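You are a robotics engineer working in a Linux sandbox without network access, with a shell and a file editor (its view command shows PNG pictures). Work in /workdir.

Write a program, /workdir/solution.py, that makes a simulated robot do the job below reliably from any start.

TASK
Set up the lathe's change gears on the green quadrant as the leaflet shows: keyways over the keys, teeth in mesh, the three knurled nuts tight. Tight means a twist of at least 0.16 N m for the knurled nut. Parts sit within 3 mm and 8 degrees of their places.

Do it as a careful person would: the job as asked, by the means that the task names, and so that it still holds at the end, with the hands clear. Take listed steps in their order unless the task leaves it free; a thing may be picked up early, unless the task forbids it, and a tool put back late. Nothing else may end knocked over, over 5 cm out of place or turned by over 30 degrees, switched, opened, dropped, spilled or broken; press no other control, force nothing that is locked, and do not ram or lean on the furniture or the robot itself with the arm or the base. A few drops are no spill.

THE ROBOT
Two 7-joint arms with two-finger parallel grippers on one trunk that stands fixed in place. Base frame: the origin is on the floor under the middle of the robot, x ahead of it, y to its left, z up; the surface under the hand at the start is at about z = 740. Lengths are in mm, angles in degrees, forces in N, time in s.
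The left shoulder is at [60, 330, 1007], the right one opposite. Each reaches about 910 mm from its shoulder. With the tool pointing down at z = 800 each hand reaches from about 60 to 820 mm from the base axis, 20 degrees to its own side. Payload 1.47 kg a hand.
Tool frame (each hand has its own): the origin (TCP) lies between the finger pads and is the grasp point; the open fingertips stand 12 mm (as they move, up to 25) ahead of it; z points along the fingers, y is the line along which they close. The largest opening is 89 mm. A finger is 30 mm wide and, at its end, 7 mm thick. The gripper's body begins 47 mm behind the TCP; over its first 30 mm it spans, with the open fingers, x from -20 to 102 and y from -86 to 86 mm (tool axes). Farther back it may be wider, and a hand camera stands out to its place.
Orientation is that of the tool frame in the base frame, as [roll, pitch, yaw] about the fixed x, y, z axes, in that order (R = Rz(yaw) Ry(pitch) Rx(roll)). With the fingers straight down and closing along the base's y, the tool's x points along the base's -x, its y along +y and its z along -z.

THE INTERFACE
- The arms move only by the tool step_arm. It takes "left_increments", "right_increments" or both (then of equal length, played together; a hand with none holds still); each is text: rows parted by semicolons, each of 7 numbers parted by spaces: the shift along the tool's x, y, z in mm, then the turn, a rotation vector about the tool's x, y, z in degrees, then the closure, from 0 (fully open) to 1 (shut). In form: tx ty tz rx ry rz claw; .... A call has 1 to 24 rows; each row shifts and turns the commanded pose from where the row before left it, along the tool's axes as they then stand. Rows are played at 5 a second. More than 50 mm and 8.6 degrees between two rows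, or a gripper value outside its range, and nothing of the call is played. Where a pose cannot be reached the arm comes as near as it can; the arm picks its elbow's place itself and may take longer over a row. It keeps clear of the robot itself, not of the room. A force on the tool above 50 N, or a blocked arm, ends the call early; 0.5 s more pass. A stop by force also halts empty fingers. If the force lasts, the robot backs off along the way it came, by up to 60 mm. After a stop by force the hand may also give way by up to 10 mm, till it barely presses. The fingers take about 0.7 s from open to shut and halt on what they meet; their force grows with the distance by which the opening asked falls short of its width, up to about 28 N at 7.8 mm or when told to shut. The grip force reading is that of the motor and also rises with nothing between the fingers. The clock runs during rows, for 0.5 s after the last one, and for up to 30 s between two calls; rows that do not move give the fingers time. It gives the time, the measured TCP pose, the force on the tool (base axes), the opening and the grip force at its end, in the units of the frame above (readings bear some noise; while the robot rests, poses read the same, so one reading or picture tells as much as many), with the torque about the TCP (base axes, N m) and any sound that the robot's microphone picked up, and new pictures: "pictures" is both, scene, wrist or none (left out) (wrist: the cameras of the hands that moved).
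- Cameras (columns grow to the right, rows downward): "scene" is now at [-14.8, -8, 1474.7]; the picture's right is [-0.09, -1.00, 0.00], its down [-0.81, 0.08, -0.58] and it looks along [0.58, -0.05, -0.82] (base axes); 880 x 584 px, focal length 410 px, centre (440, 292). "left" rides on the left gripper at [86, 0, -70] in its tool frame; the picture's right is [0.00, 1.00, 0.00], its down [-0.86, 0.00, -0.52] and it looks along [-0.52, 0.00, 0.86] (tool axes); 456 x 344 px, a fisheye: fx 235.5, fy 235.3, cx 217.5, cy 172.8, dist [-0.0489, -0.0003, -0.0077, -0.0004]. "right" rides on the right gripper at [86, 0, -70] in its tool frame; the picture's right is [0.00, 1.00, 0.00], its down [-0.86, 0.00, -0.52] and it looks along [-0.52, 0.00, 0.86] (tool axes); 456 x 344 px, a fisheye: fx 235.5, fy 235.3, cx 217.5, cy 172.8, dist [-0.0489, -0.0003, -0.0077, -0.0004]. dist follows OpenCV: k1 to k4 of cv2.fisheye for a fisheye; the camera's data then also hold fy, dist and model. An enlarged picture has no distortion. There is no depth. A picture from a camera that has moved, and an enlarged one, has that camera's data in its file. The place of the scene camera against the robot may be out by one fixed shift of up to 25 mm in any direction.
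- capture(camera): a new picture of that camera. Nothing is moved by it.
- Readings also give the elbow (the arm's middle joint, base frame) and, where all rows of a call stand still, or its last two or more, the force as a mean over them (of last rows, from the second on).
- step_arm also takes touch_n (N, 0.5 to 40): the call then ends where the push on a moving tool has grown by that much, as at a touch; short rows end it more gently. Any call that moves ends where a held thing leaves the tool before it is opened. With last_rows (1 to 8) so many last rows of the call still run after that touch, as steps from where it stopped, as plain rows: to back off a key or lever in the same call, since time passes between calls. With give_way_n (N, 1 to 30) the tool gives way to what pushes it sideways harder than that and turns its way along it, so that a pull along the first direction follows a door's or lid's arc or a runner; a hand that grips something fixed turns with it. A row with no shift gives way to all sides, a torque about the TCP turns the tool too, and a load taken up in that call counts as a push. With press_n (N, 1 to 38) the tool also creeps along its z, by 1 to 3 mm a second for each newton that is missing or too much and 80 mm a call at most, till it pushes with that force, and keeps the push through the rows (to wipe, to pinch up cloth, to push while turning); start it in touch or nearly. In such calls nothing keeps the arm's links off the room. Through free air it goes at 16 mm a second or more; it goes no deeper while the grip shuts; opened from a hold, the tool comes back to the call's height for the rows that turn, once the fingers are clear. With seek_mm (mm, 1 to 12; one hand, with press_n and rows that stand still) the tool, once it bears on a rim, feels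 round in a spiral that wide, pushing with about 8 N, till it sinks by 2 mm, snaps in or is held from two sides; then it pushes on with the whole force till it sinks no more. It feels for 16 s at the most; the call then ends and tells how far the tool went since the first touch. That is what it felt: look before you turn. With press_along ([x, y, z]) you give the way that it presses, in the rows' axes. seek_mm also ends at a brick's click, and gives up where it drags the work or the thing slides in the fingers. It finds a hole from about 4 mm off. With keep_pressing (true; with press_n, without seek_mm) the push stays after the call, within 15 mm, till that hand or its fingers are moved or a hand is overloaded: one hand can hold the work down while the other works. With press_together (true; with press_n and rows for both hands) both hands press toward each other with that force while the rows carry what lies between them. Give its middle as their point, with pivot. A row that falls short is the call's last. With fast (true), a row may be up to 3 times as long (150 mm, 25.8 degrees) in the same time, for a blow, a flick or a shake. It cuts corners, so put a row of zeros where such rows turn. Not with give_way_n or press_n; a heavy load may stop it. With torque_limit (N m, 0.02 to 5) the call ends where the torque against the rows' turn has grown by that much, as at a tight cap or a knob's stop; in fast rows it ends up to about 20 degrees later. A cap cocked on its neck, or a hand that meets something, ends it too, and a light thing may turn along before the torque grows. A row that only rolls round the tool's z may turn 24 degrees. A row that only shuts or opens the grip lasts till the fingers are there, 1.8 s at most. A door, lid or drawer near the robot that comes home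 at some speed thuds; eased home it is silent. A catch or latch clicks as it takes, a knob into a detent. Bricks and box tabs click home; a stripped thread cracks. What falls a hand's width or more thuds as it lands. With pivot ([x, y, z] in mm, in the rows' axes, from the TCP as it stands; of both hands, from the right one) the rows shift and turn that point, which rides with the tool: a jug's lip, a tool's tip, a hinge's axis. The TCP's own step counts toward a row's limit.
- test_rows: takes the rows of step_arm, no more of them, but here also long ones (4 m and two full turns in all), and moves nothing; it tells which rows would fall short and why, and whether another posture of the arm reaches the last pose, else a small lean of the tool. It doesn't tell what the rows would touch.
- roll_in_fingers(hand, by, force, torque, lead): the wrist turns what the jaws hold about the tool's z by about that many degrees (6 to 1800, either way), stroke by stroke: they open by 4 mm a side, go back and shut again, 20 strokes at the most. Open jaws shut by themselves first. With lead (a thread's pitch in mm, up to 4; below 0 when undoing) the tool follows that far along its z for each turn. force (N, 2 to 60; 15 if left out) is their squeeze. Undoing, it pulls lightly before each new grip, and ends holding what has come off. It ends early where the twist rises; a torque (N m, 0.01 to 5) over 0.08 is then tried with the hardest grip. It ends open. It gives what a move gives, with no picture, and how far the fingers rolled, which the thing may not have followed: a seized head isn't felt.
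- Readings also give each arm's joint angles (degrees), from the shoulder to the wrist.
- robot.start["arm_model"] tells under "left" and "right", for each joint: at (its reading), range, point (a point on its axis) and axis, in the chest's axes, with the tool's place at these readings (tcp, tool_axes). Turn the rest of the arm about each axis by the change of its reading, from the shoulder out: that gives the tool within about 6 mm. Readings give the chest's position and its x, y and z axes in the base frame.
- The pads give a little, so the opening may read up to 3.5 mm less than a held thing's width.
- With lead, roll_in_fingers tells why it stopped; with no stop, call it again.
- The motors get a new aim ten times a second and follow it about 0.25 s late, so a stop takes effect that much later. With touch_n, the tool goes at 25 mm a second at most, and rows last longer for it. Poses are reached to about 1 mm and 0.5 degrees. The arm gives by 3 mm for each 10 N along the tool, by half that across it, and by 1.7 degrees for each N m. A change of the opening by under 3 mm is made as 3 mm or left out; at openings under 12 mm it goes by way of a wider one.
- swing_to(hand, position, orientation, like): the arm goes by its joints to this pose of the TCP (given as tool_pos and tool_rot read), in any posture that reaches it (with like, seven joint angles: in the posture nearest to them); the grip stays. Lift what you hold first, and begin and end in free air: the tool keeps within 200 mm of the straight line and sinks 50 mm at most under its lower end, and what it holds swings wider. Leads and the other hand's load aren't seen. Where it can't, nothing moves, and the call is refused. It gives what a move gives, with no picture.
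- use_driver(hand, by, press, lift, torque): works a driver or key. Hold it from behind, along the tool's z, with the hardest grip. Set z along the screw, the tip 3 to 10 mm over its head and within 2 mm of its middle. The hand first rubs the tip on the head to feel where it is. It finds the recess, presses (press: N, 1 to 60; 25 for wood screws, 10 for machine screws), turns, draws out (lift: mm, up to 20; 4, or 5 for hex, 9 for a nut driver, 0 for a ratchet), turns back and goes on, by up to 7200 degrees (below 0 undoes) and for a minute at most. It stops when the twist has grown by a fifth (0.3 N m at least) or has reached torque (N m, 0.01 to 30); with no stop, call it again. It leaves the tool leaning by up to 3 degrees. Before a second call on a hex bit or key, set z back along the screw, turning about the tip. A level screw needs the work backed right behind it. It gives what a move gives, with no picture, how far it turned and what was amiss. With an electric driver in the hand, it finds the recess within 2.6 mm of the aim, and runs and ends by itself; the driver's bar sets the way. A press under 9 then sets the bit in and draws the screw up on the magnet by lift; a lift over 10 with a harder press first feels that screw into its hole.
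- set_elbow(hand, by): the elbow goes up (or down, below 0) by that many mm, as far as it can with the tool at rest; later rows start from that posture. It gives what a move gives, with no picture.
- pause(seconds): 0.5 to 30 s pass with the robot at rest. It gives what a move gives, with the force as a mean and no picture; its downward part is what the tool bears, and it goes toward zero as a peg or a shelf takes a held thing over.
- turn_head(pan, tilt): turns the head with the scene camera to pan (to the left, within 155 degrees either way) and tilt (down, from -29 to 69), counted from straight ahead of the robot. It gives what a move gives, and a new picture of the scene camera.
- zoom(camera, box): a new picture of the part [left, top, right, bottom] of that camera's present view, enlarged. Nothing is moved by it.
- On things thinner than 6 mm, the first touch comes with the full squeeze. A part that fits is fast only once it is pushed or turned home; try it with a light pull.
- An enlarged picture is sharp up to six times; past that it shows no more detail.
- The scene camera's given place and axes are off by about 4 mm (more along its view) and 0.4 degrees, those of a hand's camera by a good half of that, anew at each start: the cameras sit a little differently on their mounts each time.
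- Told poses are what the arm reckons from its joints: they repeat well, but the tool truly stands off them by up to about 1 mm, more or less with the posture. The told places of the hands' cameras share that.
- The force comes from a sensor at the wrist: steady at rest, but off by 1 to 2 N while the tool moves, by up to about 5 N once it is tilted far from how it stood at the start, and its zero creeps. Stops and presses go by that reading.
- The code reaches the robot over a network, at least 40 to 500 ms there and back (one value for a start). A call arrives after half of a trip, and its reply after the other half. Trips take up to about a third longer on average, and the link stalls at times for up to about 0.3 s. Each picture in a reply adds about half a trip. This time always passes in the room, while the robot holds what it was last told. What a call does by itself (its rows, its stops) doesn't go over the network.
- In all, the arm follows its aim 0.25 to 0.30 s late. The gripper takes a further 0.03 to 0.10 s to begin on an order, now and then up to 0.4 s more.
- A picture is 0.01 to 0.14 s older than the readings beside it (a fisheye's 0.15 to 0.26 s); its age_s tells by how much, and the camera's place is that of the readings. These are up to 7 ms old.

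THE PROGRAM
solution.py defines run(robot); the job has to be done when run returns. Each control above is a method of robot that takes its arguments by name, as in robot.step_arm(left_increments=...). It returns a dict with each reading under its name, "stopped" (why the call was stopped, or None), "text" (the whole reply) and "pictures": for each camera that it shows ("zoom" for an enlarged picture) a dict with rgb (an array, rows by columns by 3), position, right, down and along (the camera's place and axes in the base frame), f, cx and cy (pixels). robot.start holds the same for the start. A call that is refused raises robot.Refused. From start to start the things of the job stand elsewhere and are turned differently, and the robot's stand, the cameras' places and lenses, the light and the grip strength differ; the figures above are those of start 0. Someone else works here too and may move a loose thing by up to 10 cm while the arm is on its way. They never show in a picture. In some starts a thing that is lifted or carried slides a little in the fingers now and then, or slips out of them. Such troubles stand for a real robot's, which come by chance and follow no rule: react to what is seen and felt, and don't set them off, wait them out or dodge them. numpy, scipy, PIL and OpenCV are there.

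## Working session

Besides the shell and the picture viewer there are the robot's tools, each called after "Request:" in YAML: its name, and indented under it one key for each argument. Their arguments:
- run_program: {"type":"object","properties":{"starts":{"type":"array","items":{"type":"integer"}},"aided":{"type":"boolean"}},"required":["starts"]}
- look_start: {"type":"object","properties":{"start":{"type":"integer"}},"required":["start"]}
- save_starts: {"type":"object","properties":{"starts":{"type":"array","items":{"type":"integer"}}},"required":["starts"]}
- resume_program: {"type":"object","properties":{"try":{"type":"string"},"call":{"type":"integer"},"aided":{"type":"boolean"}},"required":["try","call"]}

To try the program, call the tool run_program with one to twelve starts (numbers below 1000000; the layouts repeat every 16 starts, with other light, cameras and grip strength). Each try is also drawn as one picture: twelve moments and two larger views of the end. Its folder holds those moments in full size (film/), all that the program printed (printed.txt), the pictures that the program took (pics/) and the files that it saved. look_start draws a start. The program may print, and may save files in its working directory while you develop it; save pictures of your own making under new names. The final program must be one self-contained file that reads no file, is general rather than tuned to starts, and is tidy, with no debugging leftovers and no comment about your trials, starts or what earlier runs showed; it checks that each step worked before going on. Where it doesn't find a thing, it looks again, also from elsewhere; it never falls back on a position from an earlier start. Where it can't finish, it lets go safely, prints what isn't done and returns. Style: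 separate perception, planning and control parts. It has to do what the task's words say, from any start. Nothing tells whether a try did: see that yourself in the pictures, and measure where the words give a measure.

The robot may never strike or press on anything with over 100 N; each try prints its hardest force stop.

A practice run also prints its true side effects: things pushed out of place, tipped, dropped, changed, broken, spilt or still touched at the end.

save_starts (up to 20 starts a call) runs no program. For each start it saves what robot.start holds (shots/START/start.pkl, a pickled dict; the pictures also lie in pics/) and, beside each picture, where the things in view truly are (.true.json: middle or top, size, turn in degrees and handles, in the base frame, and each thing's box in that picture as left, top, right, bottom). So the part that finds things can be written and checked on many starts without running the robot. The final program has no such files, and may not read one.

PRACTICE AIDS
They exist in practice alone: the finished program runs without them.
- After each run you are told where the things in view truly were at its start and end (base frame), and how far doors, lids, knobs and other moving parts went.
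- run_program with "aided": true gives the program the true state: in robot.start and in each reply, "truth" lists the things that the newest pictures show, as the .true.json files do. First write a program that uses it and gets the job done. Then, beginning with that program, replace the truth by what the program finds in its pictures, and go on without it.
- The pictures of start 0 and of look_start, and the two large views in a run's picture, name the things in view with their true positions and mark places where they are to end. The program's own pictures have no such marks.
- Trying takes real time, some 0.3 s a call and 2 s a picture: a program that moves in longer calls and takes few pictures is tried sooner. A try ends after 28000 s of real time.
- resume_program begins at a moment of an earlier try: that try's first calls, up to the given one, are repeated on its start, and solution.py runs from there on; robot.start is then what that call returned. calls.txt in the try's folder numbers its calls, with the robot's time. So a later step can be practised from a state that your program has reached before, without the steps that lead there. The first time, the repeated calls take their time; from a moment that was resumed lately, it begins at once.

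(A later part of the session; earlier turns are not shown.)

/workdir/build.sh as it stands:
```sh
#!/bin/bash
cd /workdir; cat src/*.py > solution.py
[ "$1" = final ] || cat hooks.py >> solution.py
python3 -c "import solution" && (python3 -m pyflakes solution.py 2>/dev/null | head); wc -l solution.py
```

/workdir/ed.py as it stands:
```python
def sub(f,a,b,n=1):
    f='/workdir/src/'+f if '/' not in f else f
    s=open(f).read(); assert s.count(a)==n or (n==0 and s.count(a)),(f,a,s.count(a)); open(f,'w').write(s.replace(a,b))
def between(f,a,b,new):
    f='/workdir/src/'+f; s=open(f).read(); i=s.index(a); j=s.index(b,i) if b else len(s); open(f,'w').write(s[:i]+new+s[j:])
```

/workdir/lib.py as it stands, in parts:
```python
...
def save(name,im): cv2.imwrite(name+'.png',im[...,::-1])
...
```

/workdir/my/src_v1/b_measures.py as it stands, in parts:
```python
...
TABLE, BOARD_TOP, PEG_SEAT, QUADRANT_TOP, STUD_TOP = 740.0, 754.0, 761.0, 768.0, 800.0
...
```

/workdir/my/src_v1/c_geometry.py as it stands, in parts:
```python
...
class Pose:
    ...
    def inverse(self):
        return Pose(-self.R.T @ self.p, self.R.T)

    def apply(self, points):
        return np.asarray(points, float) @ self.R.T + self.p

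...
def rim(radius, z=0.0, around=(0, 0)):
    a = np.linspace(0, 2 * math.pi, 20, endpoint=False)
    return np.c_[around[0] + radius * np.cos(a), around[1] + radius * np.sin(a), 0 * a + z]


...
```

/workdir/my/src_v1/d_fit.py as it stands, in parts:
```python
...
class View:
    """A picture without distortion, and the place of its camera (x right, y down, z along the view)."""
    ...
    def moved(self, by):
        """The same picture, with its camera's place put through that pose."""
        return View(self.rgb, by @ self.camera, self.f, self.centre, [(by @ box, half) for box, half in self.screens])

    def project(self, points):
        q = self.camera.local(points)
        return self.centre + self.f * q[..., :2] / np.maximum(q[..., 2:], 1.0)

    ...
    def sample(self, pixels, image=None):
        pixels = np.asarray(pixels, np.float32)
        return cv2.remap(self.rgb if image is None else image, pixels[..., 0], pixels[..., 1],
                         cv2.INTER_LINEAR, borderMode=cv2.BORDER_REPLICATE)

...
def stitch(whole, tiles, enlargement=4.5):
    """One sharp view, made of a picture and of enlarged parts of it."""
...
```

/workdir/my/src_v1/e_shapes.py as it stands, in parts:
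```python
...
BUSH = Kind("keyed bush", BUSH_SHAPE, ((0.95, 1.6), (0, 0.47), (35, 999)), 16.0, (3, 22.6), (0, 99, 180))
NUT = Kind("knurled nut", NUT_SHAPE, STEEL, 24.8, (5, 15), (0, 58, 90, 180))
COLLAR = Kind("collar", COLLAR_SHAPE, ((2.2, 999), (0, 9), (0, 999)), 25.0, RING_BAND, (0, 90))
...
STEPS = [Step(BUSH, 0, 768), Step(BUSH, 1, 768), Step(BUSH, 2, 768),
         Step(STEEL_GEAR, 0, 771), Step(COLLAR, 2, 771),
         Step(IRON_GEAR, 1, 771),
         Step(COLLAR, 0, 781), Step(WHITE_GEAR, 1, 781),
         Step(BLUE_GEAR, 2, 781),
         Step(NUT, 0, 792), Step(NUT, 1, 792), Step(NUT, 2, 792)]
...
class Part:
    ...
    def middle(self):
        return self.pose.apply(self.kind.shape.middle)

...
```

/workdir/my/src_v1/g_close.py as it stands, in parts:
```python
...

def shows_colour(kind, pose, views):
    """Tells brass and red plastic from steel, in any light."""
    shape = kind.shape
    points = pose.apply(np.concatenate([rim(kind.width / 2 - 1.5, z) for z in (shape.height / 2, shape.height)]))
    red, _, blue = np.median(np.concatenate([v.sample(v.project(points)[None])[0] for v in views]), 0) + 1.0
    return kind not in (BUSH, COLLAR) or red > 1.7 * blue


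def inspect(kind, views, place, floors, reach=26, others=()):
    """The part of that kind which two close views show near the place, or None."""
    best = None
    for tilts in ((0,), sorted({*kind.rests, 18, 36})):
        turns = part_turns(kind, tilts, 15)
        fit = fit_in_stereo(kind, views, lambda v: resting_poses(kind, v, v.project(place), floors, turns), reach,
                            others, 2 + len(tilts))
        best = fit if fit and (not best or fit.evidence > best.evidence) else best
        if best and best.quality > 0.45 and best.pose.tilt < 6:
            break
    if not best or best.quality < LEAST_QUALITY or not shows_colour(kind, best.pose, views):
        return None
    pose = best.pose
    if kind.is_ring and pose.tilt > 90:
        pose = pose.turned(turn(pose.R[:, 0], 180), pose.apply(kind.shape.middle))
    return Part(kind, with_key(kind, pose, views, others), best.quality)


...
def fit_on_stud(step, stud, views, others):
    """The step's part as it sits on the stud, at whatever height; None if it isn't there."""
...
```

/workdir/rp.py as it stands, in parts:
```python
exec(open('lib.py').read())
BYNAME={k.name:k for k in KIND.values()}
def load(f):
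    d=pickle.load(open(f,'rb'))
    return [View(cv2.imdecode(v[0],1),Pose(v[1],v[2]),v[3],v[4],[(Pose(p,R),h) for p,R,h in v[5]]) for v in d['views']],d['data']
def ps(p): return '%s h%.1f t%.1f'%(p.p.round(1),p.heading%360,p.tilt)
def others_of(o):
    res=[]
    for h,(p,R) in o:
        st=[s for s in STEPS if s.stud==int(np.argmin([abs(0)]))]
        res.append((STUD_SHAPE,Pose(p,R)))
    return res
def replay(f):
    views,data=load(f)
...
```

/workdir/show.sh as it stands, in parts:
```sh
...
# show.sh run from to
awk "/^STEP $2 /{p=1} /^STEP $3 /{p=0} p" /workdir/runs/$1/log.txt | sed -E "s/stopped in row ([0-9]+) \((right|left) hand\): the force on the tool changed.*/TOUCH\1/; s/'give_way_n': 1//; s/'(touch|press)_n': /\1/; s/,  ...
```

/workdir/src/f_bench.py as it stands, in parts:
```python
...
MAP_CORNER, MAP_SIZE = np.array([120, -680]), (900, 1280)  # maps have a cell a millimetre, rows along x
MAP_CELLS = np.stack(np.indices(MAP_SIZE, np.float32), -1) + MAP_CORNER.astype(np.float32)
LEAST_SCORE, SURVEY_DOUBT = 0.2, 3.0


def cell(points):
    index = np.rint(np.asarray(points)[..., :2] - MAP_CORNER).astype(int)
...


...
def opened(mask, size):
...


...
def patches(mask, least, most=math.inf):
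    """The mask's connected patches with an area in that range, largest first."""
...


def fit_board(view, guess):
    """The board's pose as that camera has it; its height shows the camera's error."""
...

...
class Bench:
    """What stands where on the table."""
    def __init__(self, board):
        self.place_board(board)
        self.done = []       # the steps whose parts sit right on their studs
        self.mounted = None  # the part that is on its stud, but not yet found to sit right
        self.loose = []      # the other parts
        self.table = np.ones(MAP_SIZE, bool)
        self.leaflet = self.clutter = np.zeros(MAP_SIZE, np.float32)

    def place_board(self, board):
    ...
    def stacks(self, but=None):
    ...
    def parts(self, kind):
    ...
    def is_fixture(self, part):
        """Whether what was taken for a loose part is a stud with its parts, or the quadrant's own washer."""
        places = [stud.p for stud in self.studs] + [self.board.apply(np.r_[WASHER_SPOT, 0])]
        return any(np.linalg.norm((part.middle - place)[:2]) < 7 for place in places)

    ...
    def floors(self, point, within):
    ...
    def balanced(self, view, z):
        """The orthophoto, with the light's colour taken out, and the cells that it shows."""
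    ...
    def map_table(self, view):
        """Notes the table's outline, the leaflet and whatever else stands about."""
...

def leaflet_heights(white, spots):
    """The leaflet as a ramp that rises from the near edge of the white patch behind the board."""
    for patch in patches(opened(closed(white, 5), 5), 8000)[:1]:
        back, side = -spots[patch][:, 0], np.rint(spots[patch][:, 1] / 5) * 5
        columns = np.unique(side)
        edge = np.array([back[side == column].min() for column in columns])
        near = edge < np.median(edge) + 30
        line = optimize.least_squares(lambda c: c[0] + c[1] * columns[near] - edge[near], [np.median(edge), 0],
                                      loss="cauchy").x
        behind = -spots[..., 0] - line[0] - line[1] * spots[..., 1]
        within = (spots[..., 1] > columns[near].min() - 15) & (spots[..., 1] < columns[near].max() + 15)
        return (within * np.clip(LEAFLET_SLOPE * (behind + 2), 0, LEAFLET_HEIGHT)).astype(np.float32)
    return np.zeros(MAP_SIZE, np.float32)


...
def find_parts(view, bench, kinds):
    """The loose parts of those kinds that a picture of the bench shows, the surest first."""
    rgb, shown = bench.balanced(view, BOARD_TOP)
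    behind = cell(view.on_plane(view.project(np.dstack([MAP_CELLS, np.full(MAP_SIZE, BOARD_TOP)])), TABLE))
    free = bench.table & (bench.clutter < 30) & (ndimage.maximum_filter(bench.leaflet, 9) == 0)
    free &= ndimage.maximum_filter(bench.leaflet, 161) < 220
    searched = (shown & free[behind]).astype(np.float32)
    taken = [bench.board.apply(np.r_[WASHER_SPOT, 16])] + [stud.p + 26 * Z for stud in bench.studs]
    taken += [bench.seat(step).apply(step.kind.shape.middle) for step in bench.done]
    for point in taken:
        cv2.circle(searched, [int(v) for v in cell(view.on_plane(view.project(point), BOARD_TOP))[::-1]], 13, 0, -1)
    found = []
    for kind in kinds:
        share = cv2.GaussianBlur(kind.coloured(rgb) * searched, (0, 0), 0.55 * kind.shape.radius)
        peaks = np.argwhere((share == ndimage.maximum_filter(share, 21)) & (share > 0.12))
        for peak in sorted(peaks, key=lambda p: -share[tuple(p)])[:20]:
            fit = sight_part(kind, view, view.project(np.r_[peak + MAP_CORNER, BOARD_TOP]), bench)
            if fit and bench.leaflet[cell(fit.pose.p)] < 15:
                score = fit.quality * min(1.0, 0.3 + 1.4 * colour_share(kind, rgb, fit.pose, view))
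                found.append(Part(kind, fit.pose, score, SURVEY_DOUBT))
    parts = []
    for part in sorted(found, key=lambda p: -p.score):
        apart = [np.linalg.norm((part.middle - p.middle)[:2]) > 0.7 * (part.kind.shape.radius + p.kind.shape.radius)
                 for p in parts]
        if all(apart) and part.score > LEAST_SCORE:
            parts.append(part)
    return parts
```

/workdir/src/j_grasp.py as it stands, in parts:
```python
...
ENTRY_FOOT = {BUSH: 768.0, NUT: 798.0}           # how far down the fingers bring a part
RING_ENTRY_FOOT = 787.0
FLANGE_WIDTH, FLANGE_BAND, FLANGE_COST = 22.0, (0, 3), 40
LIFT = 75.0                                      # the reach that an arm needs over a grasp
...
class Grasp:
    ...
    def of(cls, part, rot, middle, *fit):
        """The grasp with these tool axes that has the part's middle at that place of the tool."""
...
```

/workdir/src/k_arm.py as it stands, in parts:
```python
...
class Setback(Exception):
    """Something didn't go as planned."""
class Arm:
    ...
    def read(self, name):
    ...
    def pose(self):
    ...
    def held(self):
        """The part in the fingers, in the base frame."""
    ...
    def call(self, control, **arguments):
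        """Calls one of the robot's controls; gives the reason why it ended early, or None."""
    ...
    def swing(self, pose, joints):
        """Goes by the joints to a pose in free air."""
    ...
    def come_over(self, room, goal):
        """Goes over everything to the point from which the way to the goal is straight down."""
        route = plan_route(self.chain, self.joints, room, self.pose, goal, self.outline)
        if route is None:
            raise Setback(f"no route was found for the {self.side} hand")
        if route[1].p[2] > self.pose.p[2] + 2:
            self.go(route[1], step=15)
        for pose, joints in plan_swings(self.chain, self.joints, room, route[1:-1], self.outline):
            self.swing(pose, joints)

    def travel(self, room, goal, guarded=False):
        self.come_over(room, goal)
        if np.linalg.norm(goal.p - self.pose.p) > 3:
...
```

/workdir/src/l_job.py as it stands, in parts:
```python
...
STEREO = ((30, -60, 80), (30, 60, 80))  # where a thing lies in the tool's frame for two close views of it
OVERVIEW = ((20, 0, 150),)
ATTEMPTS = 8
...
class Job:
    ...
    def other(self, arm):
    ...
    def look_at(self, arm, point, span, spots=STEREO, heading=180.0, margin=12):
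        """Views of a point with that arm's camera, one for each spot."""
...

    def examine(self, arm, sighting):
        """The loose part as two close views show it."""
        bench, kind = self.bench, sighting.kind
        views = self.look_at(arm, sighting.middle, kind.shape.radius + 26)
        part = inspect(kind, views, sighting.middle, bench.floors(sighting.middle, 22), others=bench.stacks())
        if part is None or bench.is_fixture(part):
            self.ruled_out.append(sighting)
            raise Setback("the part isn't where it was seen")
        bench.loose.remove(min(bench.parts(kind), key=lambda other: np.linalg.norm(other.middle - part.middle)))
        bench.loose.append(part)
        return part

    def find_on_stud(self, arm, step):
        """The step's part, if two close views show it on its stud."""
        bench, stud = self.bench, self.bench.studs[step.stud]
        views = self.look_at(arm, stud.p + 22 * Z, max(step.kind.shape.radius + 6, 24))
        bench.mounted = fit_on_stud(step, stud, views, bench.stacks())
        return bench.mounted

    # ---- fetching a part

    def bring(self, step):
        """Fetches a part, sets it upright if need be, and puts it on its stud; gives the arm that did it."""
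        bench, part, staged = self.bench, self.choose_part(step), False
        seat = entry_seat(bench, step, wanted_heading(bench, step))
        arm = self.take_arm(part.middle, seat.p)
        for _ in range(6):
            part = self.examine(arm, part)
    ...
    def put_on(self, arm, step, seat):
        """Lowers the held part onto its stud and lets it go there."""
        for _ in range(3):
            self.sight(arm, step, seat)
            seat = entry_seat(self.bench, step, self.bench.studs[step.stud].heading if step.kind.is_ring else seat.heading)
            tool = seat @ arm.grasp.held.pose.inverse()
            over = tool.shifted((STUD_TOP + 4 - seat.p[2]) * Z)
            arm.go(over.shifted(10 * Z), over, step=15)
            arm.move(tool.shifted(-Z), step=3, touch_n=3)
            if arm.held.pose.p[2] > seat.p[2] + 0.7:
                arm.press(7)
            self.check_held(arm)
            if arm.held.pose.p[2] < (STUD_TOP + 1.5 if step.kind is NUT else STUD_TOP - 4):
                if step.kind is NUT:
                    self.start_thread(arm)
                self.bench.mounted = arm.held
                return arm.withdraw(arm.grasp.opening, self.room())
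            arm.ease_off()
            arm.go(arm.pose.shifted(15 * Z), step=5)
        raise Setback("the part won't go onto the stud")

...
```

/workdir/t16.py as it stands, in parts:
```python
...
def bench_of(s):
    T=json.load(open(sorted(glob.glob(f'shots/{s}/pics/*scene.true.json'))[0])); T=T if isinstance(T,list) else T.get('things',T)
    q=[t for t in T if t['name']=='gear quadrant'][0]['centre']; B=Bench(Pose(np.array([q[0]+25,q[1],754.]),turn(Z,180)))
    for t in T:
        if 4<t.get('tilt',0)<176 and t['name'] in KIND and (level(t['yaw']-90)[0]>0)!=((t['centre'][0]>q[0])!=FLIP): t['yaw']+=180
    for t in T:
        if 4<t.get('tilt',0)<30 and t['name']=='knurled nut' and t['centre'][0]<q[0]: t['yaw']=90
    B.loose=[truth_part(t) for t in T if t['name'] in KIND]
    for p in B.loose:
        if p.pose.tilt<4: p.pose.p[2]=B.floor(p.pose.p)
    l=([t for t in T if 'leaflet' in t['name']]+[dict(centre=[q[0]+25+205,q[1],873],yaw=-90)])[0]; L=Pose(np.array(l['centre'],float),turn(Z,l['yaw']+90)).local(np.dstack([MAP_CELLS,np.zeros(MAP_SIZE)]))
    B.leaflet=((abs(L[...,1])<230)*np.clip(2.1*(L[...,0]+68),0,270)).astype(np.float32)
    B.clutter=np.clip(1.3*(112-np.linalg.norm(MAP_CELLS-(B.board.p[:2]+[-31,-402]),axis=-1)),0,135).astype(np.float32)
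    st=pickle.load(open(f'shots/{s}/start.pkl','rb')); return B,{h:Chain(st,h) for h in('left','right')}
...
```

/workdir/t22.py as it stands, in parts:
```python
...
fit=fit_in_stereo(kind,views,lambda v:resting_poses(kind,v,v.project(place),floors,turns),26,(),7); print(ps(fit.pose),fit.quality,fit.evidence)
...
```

View /workdir/my/a.png

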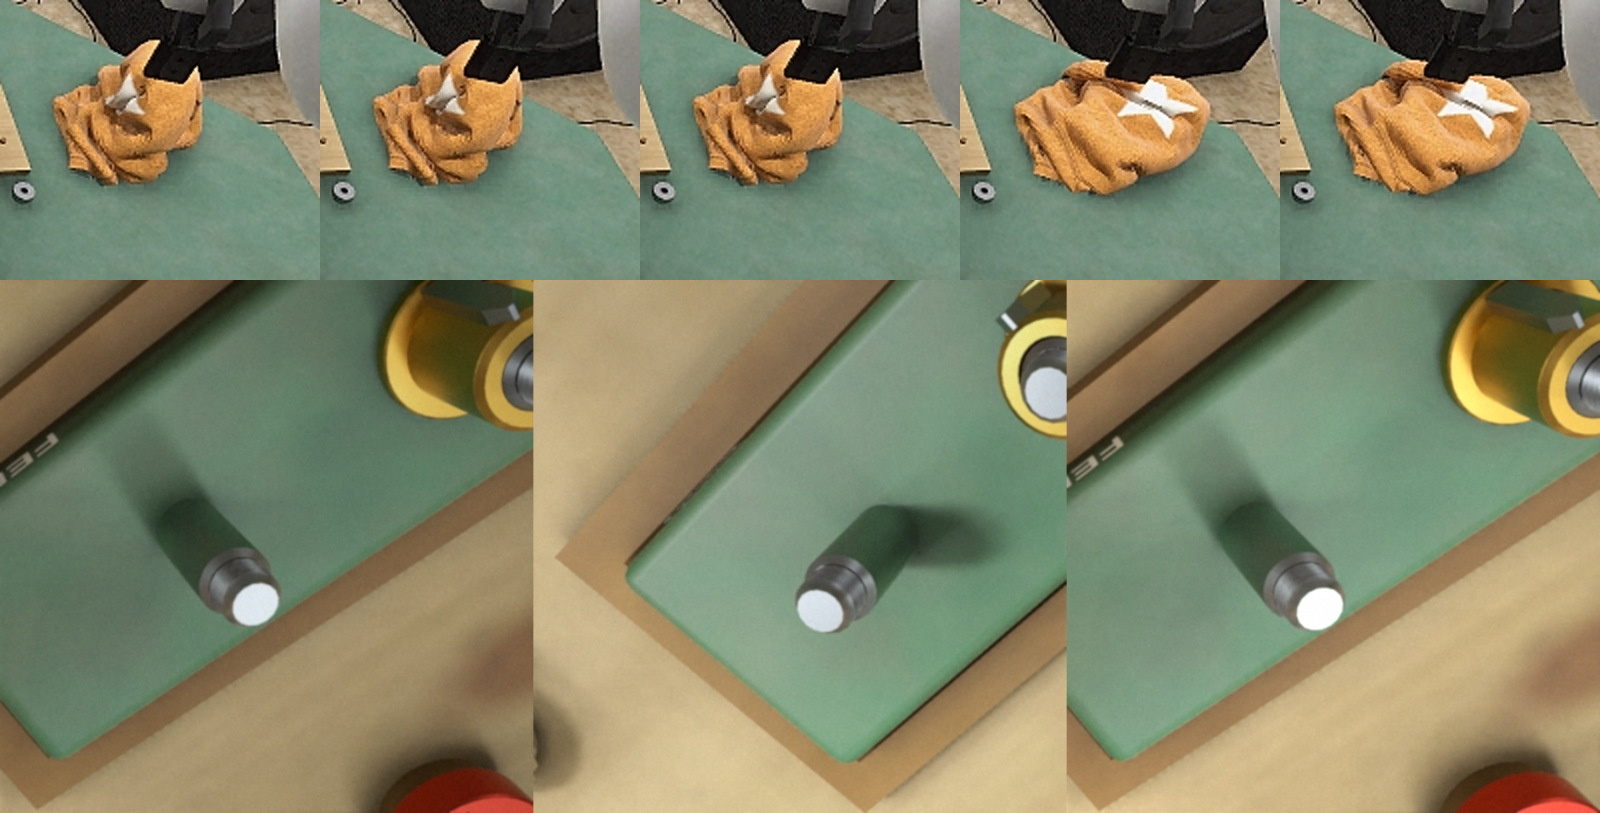

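```bash
cd /workdir && python3 - <<'E'
from ed import *
sub('k_arm.py','''            self.swing(pose, joints)

''','''            self.swing(pose, joints)
        self.call("pause", seconds=0.5)  # a swing ends before the arm is quite at rest

''')
between('g_close.py','def shows_colour','def inspect','''def shows_colour(kind, pose, views):
    """Tells the red collar from the steel nut, which is as wide, in any light."""
    shape = kind.shape
    points = pose.apply(np.concatenate([rim(kind.width / 2 - 1.5, z) for z in (shape.height / 2, shape.height)]))
    red, green, _ = np.median(np.concatenate([v.sample(v.project(points)[None])[0] for v in views]), 0) + 1.0
    return kind not in (NUT, COLLAR) or (red > 1.6 * green) == (kind is COLLAR)


''')
between('f_bench.py','        self.clutter = np.zeros(MAP_SIZE, np.float32)\n        for patch','def leaflet_heights','''        other &= ndimage.maximum_filter(self.leaflet, 15) == 0
        self.clutter = np.zeros(MAP_SIZE, np.float32)
        for patch in patches(opened(other, 41), 3000):
            patch = ndimage.binary_dilation(patch, iterations=20, mask=other)
            inward = cv2.distanceTransform(patch.astype(np.uint8), cv2.DIST_L2, 3)
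            self.clutter = np.maximum(self.clutter, patch * np.minimum(50 + 4 * inward, CLUTTER_HEIGHT))


''')
sub('f_bench.py','LEAST_SCORE, SURVEY_DOUBT = 0.2, 3.0\n','LEAST_SCORE, SURVEY_DOUBT = 0.2, 3.0\nCLUTTER_HEIGHT = 150.0  # taken for whatever else lies on the table\n')
sub('f_bench.py','''bench.table & (bench.clutter < 30) & (ndimage.maximum_filter(bench.leaflet, 9) == 0)''','''bench.table & (ndimage.maximum_filter(bench.leaflet + bench.clutter, 9) == 0)''')
sub('f_bench.py','''            if fit and bench.leaflet[cell(fit.pose.p)] < 15:''','''            if fit and (bench.leaflet + bench.clutter)[cell(fit.pose.p)] < 15:''')
sub('f_bench.py','''        if all(apart) and part.score > LEAST_SCORE:''','''        if all(apart) and part.score > LEAST_SCORE and not bench.is_fixture(part):''')
sub('f_bench.py','''[:2]) < 7 for place in places)''','''[:2]) < 13 for place in places)''')
between('l_job.py','    def examine(','    # ---- fetching','''    def examine(self, arm, sighting):
        """The loose part as two close views show it."""
        bench, kind = self.bench, sighting.kind
        for heading in LOOK_HEADINGS:
            views = self.look_at(arm, sighting.middle, kind.shape.radius + 26, heading=heading)
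            part = inspect(kind, views, sighting.middle, bench.floors(sighting.middle, 22), others=bench.stacks())
            if part and not bench.is_fixture(part):
                bench.loose.remove(min(bench.parts(kind), key=lambda other: np.linalg.norm(other.middle - part.middle)))
                bench.loose.append(part)
                return part
        self.ruled_out.append(sighting)
        raise Setback("the part isn't where it was seen")

    def find_on_stud(self, arm, step):
        """The step's part, if two close views show it on its stud."""
        bench, stud = self.bench, self.bench.studs[step.stud]
        for heading in LOOK_HEADINGS:
            views = self.look_at(arm, stud.p + 22 * Z, max(step.kind.shape.radius + 6, 24), heading=heading)
            part = fit_on_stud(step, stud, views, bench.stacks())
            if part:
                break
        bench.mounted = part
        return part

''')
sub('l_job.py','OVERVIEW = (','LOOK_HEADINGS = (180, 100)              # of the camera, for a first and for a second pair of views\nOVERVIEW = (')
sub('l_job.py','''            if arm.held.pose.p[2] < (STUD_TOP + 1.5 if step.kind is NUT else STUD_TOP - 4):''','''            if arm.held.pose.p[2] < RELEASE_FOOT.get(step.kind, RING_RELEASE_FOOT):''')
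sub('j_grasp.py','''RING_ENTRY_FOOT = 787.0
''','''RELEASE_FOOT = {BUSH: 780.0, NUT: 801.5}         # how far down it has to be before they let it go
RING_ENTRY_FOOT, RING_RELEASE_FOOT = 787.0, 796.0
''')
s=open('t16.py').read()
s=s.replace("B.clutter=np.clip(1.3*(112-np.linalg.norm(MAP_CELLS-(B.board.p[:2]+[-31,-402]),axis=-1)),0,135).astype(np.float32)","d=105-np.linalg.norm(MAP_CELLS-(B.board.p[:2]+[-15,-415]),axis=-1); B.clutter=((d>0)*np.clip(50+4*d,0,150)).astype(np.float32)")
open('t16.py','w').write(s)
E
cat > t23.py <<'E'
exec(open('rp.py').read())
import json
def pic(run,n):
    j=json.load(open(glob.glob(f'runs/{run}/pics/{n:03d}_*.json')[0])); j['rgb']=cv2.imread(glob.glob(f'runs/{run}/pics/{n:03d}_*.png')[0])[...,::-1].copy(); return j
def survey_at(run,n,state):
    st=pickle.load(open(f'runs/{run}/state{state}.pkl','rb')); B=Bench(Pose(*st['board'])); B.done=STEPS[:state]; B.studs=[Pose(*s) for s in st['studs']]
    view=stitch(View.of(pic(run,n)),[View.of(pic(run,n+k)) for k in range(1,7)]); seen=fit_board(view,Pose(*st['seen'])).pose
    view=view.moved(B.board@seen.inverse()); B.map_table(view); return B,view
if __name__=='__main__':
  ims=[]
  for run,n,state in(('019_start9',241,2),('019_start4',8,0)):
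    B,view=survey_at(run,n,state); P=find_parts(view,B,[BUSH,NUT,COLLAR]); print([(p.kind.name[:2],*p.middle.round().astype(int).tolist()[:2],round(p.score,2)) for p in P])
    rgb=B.balanced(view,TABLE)[0].clip(0,255).astype(np.uint8); e=cv2.Canny(((B.clutter>0)*120+(B.leaflet>0)*240).astype(np.uint8),10,20)>0; rgb[e]=(255,0,255); ims.append(rgb[200:780,0:1000][::-1,::-1])
  save('my/a',cv2.resize(np.vstack(ims),None,fx=.8,fy=.8))
E
python3 t23.py; python3 t22.py >/dev/null; python3 - <<'E'
exec(open('/workdir/rp.py').read())
for f in ['019_start4/f014_on','019_start4/f016_on','019_start9/f038_on','019_start9/f040_on']:
    r=replay('/workdir/runs/'+f+'.pkl'); print(f,r and ps(r.pose))
E
```

```text
[('kn', 567, -261, np.float64(0.66)), ('kn', 485, -358, np.float64(0.63)), ('co', 679, -85, np.float64(0.62)), ('co', 679, -156, np.float64(0.61)), ('kn', 757, -349, np.float64(0.6)), ('ke', 489, 83, np.float64(0.46)), ('kn', 656, 63, np.float64(0.29)), ('kn', 652, 10, np.float64(0.28)), ('kn', 655, -239, np.float64(0.27))]
[('kn', 476, -238, np.float64(0.65)), ('ke', 497, -44, np.float64(0.64)), ('ke', 487, -188, np.float64(0.63)), ('co', 678, -55, np.float64(0.6)), ('kn', 494, -294, np.float64(0.6)), ('kn', 575, -260, np.float64(0.59)), ('co', 677, 15, np.float64(0.59)), ('ke', 543, 185, np.float64(0.53))]
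019_start4/f014_on [588.5  23.3 768. ] h180.7 t0.2
019_start4/f016_on [588.5  23.  768.2] h180.0 t0.3
019_start9/f038_on None
019_start9/f040_on None
```

View /workdir/my/a.png

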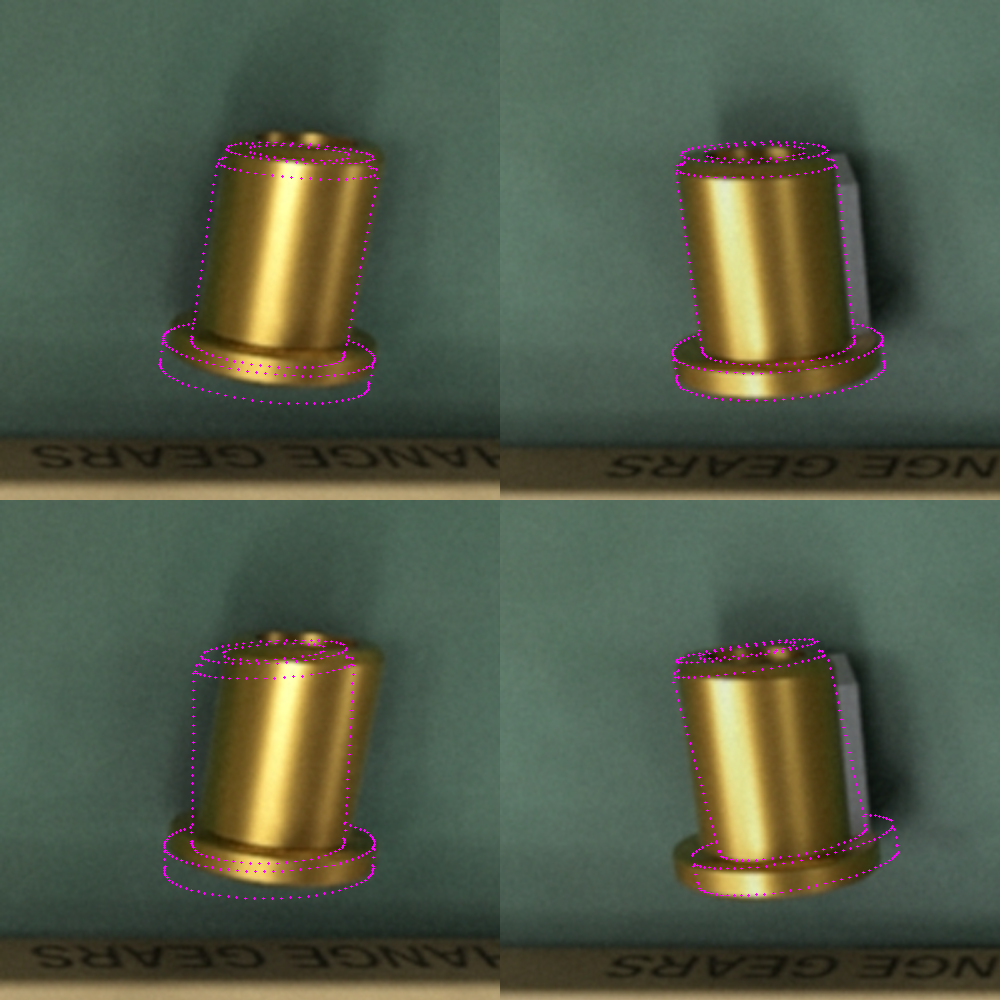

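```bash
cd /workdir && python3 t23.py >/dev/null; (python3 t16.py '[0,1,3,4,5,6,10,11]' > my/t16a.txt 2>&1 & python3 t16.py '[2,7,8,9,12,13,14,15]' > my/t16b.txt 2>&1; wait); cat my/t16a.txt my/t16b.txt | tr '|' '\n' | grep "NO\|SWAP\|m1\|Err"
```

```text
ke L-160/24 [r-10/27 w22 m1>65/27 t99] [r-115/57 w16 m4>-115/-24 t17] r85
```

View /workdir/my/a.png

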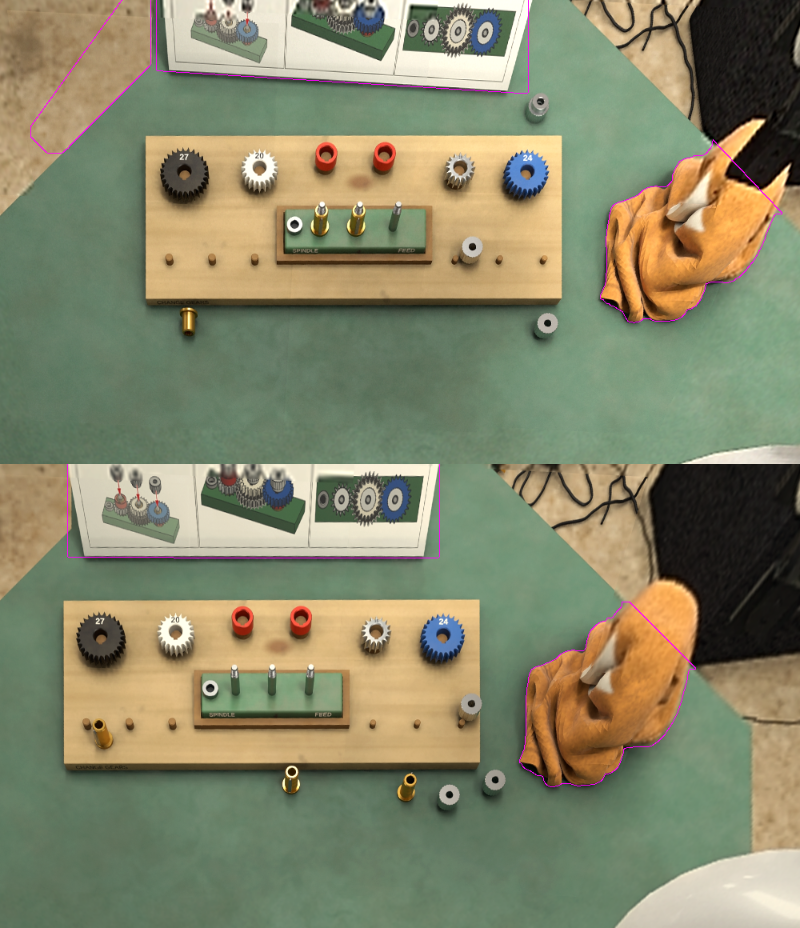

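```bash
cd /workdir && sed -i 's/CLUTTER_HEIGHT = 150.0/CLUTTER_HEIGHT = 200.0/; s/np.minimum(50 + 4 \* inward/np.minimum(50 + 3 * inward/' src/f_bench.py && python3 - <<'E'
__name__='x'; exec(open('/workdir/t23.py').read())
B,view=survey_at('019_start4',8,0); pickle.dump((B.clutter,B.board.p),open('/workdir/my/clutter.pkl','wb'))
s=open('/workdir/t16.py').read(); i=s.index("d=105-"); j=s.index("\n",i)
s=s[:i]+"c,p0=pickle.load(open('my/clutter.pkl','rb')); B.clutter=np.roll(c,np.rint(B.board.p-p0)[:2].astype(int),(0,1))"+s[j:]
open('/workdir/t16.py','w').write(s)
E
(python3 t16.py '[0,1,3,4,5,6,10,11]' > my/t16a.txt 2>&1 & python3 t16.py '[2,7,8,9,12,13,14,15]' > my/t16b.txt 2>&1; wait); cat my/t16a.txt | sed 's/|\(co\|20\) L[-0-9/]* [lr]-90//g'; cat my/t16b.txt | tr '|' '\n' | grep "NO\|SWAP\|m1\|Err"
```

```text
0 4s kn r90 x4 m1
1 3s 
3 6s co L-160/12 l-90|24 r-60 x-6|kn L160/12 [r2/24 w24 m4>62/24 t89] [l62/-21 w24 m4>-13/57 t11] l0
4 4s ke l178 x-4
5 4s ke L-160/12 l111
6 4s co L-160/12 l-90
10 3s ke r174 x-2|ke r-105 x-4 m2
11 3s 20 L160/12 r-90
ke L-160/24 [r-10/27 w22 m1>65/27 t99] [r-115/57 w16 m4>-115/-24 t17] r85
```

```bash
cd /workdir && sed -i "s/            elif h:/            elif h and name!='pause':/" hooks.py && ./build.sh
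```

```text
1970 solution.py
```

Request:
run_program:
  starts: [4,9,2]
  aided: true

```text
start 4: the program ran to its end; ended at 1650 s after 610 calls; force stops 0; side effects: none; picture: runs/020_start4/film.png
truly, at the start (base frame, mm): keyed bush middle [497.0, -44.0, 752.0], turned -102.0 degrees; keyed bush middle [543.0, 185.0, 766.0], turned -132.0 degrees; keyed bush middle [487.0, -187.0, 752.0], turned 77.0 degrees; small steel gear middle [660.0, -145.0, 766.0], turned -90.0 degrees; large iron gear middle [655.0, 185.0, 766.0], turned -90.0 degrees; white nylon gear middle [660.0, 95.0, 766.0], turned -90.0 degrees; blue nylon gear middle [655.0, -225.0, 766.0], turned -90.0 degrees; spacer collar middle [677.0, 15.0, 766.0], turned -90.0 degrees; spacer collar middle [677.0, -55.0, 766.0], turned -90.0 degrees; knurled nut middle [493.0, -293.0, 747.0], turned -67.0 degrees; knurled nut middle [574.0, -259.0, 761.0], turned -117.0 degrees; knurled nut middle [475.0, -237.0, 747.0], turned 45.0 degrees; gear quadrant middle [590.0, -20.0, 777.0], turned -90.0 degrees; change gears kit board middle [615.0, -20.0, 752.0], turned -90.0 degrees; orange t-shirt middle [584.0, -422.0, 777.0], its own corners (two of the hem, then the upper outer ends) [[513.0, -421.0, 741.0], [583.0, -408.0, 742.0], [636.0, -511.0, 741.0], [535.0, -347.0, 742.0]], the middle of its top edge [673.0, -433.0, 745.0], 18% lying open; gear train leaflet middle [874.0, 1.0, 873.0], turned -90.0 degrees
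truly, at the end (base frame, mm): keyed bush middle [590.0, 23.0, 780.0], turned -89.0 degrees; keyed bush middle [590.0, -65.0, 780.0], turned -84.0 degrees; keyed bush middle [590.0, -20.0, 780.0], turned -90.0 degrees; small steel gear middle [590.0, 23.0, 776.0], turned -88.0 degrees; large iron gear middle [590.0, -20.0, 776.0], turned -90.0 degrees; white nylon gear middle [590.0, -20.0, 786.0], turned -89.0 degrees; blue nylon gear middle [590.0, -65.0, 786.0], turned -85.0 degrees; spacer collar middle [590.0, 23.0, 786.0], turned -89.0 degrees; spacer collar middle [590.0, -65.0, 776.0], turned -84.0 degrees; knurled nut middle [590.0, -65.0, 800.0], turned 126.0 degrees; knurled nut middle [590.0, 23.0, 800.0], turned -158.0 degrees; knurled nut middle [590.0, -20.0, 800.0], turned -101.0 degrees; orange t-shirt middle [584.0, -422.0, 777.0], its own corners (two of the hem, then the upper outer ends) [[513.0, -421.0, 741.0], [583.0, -408.0, 742.0], [636.0, -511.0, 741.0], [535.0, -347.0, 742.0]], the middle of its top edge [673.0, -433.0, 745.0], 18% lying open

start 9: the program ran to its end; ended at 1471 s after 635 calls; force stops 0; side effects: none; picture: runs/020_start9/film.png
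truly, at the start (base frame, mm): keyed bush middle [516.0, -40.0, 766.0], turned -151.0 degrees; keyed bush middle [489.0, 83.0, 749.0], turned -82.0 degrees; keyed bush middle [749.0, -251.0, 750.0], turned 80.0 degrees; small steel gear middle [660.0, -245.0, 766.0], turned -90.0 degrees; large iron gear middle [655.0, 85.0, 766.0], turned -90.0 degrees; white nylon gear middle [660.0, -5.0, 766.0], turned -90.0 degrees; blue nylon gear middle [655.0, -325.0, 766.0], turned -90.0 degrees; spacer collar middle [677.0, -85.0, 766.0], turned -90.0 degrees; spacer collar middle [677.0, -155.0, 766.0], turned -90.0 degrees; knurled nut middle [484.0, -357.0, 747.0], turned -130.0 degrees; knurled nut middle [566.0, -260.0, 761.0], turned 14.0 degrees; knurled nut middle [755.0, -348.0, 747.0], turned 62.0 degrees; gear quadrant middle [590.0, -120.0, 777.0], turned -90.0 degrees; change gears kit board middle [615.0, -120.0, 752.0], turned -90.0 degrees; orange t-shirt middle [584.0, -522.0, 777.0], its own corners (two of the hem, then the upper outer ends) [[513.0, -521.0, 741.0], [583.0, -508.0, 742.0], [636.0, -611.0, 741.0], [535.0, -447.0, 742.0]], the middle of its top edge [673.0, -533.0, 745.0], 18% lying open
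truly, at the end (base frame, mm): keyed bush middle [590.0, -77.0, 780.0], turned -91.0 degrees; keyed bush middle [590.0, -164.0, 780.0], turned -84.0 degrees; keyed bush middle [591.0, -120.0, 780.0], turned -89.0 degrees; small steel gear middle [591.0, -77.0, 776.0], turned -91.0 degrees; large iron gear middle [590.0, -120.0, 776.0], turned -90.0 degrees; white nylon gear middle [591.0, -120.0, 786.0], turned -89.0 degrees; blue nylon gear middle [590.0, -164.0, 786.0], turned -83.0 degrees; spacer collar middle [590.0, -77.0, 786.0], turned -91.0 degrees; knurled nut middle [590.0, -120.0, 800.0], turned 148.0 degrees; knurled nut middle [590.0, -77.0, 800.0], turned -175.0 degrees; knurled nut middle [590.0, -164.0, 800.0], turned 79.0 degrees; orange t-shirt middle [584.0, -522.0, 777.0], its own corners (two of the hem, then the upper outer ends) [[513.0, -521.0, 741.0], [583.0, -508.0, 742.0], [636.0, -611.0, 741.0], [535.0, -447.0, 742.0]], the middle of its top edge [673.0, -533.0, 745.0], 18% lying open; gear quadrant middle [590.0, -120.0, 777.0], turned -90.0 degrees; change gears kit board middle [615.0, -120.0, 752.0], turned -90.0 degrees

start 2: the program ran to its end; ended at 1700 s after 628 calls; force stops 0; side effects: none; picture: runs/020_start2/film.png
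truly, at the start (base frame, mm): keyed bush middle [742.0, 119.0, 750.0], turned 76.0 degrees; keyed bush middle [519.0, -11.0, 766.0], turned 151.0 degrees; keyed bush middle [470.0, -208.0, 752.0], turned -20.0 degrees; small steel gear middle [660.0, -145.0, 766.0], turned -90.0 degrees; large iron gear middle [655.0, 185.0, 766.0], turned -90.0 degrees; white nylon gear middle [660.0, 95.0, 766.0], turned -90.0 degrees; blue nylon gear middle [655.0, -225.0, 766.0], turned -90.0 degrees; spacer collar middle [677.0, 15.0, 766.0], turned -90.0 degrees; spacer collar middle [677.0, -55.0, 766.0], turned -90.0 degrees; knurled nut middle [485.0, 52.0, 747.0], turned 132.0 degrees; knurled nut middle [461.0, -50.0, 747.0], turned -83.0 degrees; knurled nut middle [489.0, -255.0, 747.0], turned 92.0 degrees; gear quadrant middle [590.0, -20.0, 777.0], turned -90.0 degrees; change gears kit board middle [615.0, -20.0, 752.0], turned -90.0 degrees; orange t-shirt middle [584.0, -422.0, 777.0], its own corners (two of the hem, then the upper outer ends) [[512.0, -421.0, 741.0], [583.0, -408.0, 742.0], [636.0, -511.0, 741.0], [535.0, -348.0, 742.0]], the middle of its top edge [673.0, -433.0, 745.0], 18% lying open
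truly, at the end (base frame, mm): keyed bush middle [590.0, -20.0, 780.0], turned -90.0 degrees; keyed bush middle [589.0, 24.0, 780.0], turned -90.0 degrees; keyed bush middle [589.0, -64.0, 780.0], turned -83.0 degrees; small steel gear middle [589.0, 24.0, 776.0], turned -89.0 degrees; large iron gear middle [590.0, -20.0, 776.0], turned -90.0 degrees; white nylon gear middle [590.0, -20.0, 786.0], turned -90.0 degrees; blue nylon gear middle [589.0, -64.0, 786.0], turned -82.0 degrees; spacer collar middle [589.0, 24.0, 786.0], turned -88.0 degrees; spacer collar middle [590.0, -64.0, 776.0], turned -83.0 degrees; knurled nut middle [589.0, 23.0, 800.0], turned -13.0 degrees; knurled nut middle [589.0, -20.0, 800.0], turned 111.0 degrees; knurled nut middle [589.0, -64.0, 800.0], turned -12.0 degrees; orange t-shirt middle [584.0, -422.0, 777.0], its own corners (two of the hem, then the upper outer ends) [[512.0, -421.0, 741.0], [583.0, -408.0, 742.0], [636.0, -511.0, 741.0], [535.0, -348.0, 742.0]], the middle of its top edge [673.0, -433.0, 745.0], 18% lying open
```

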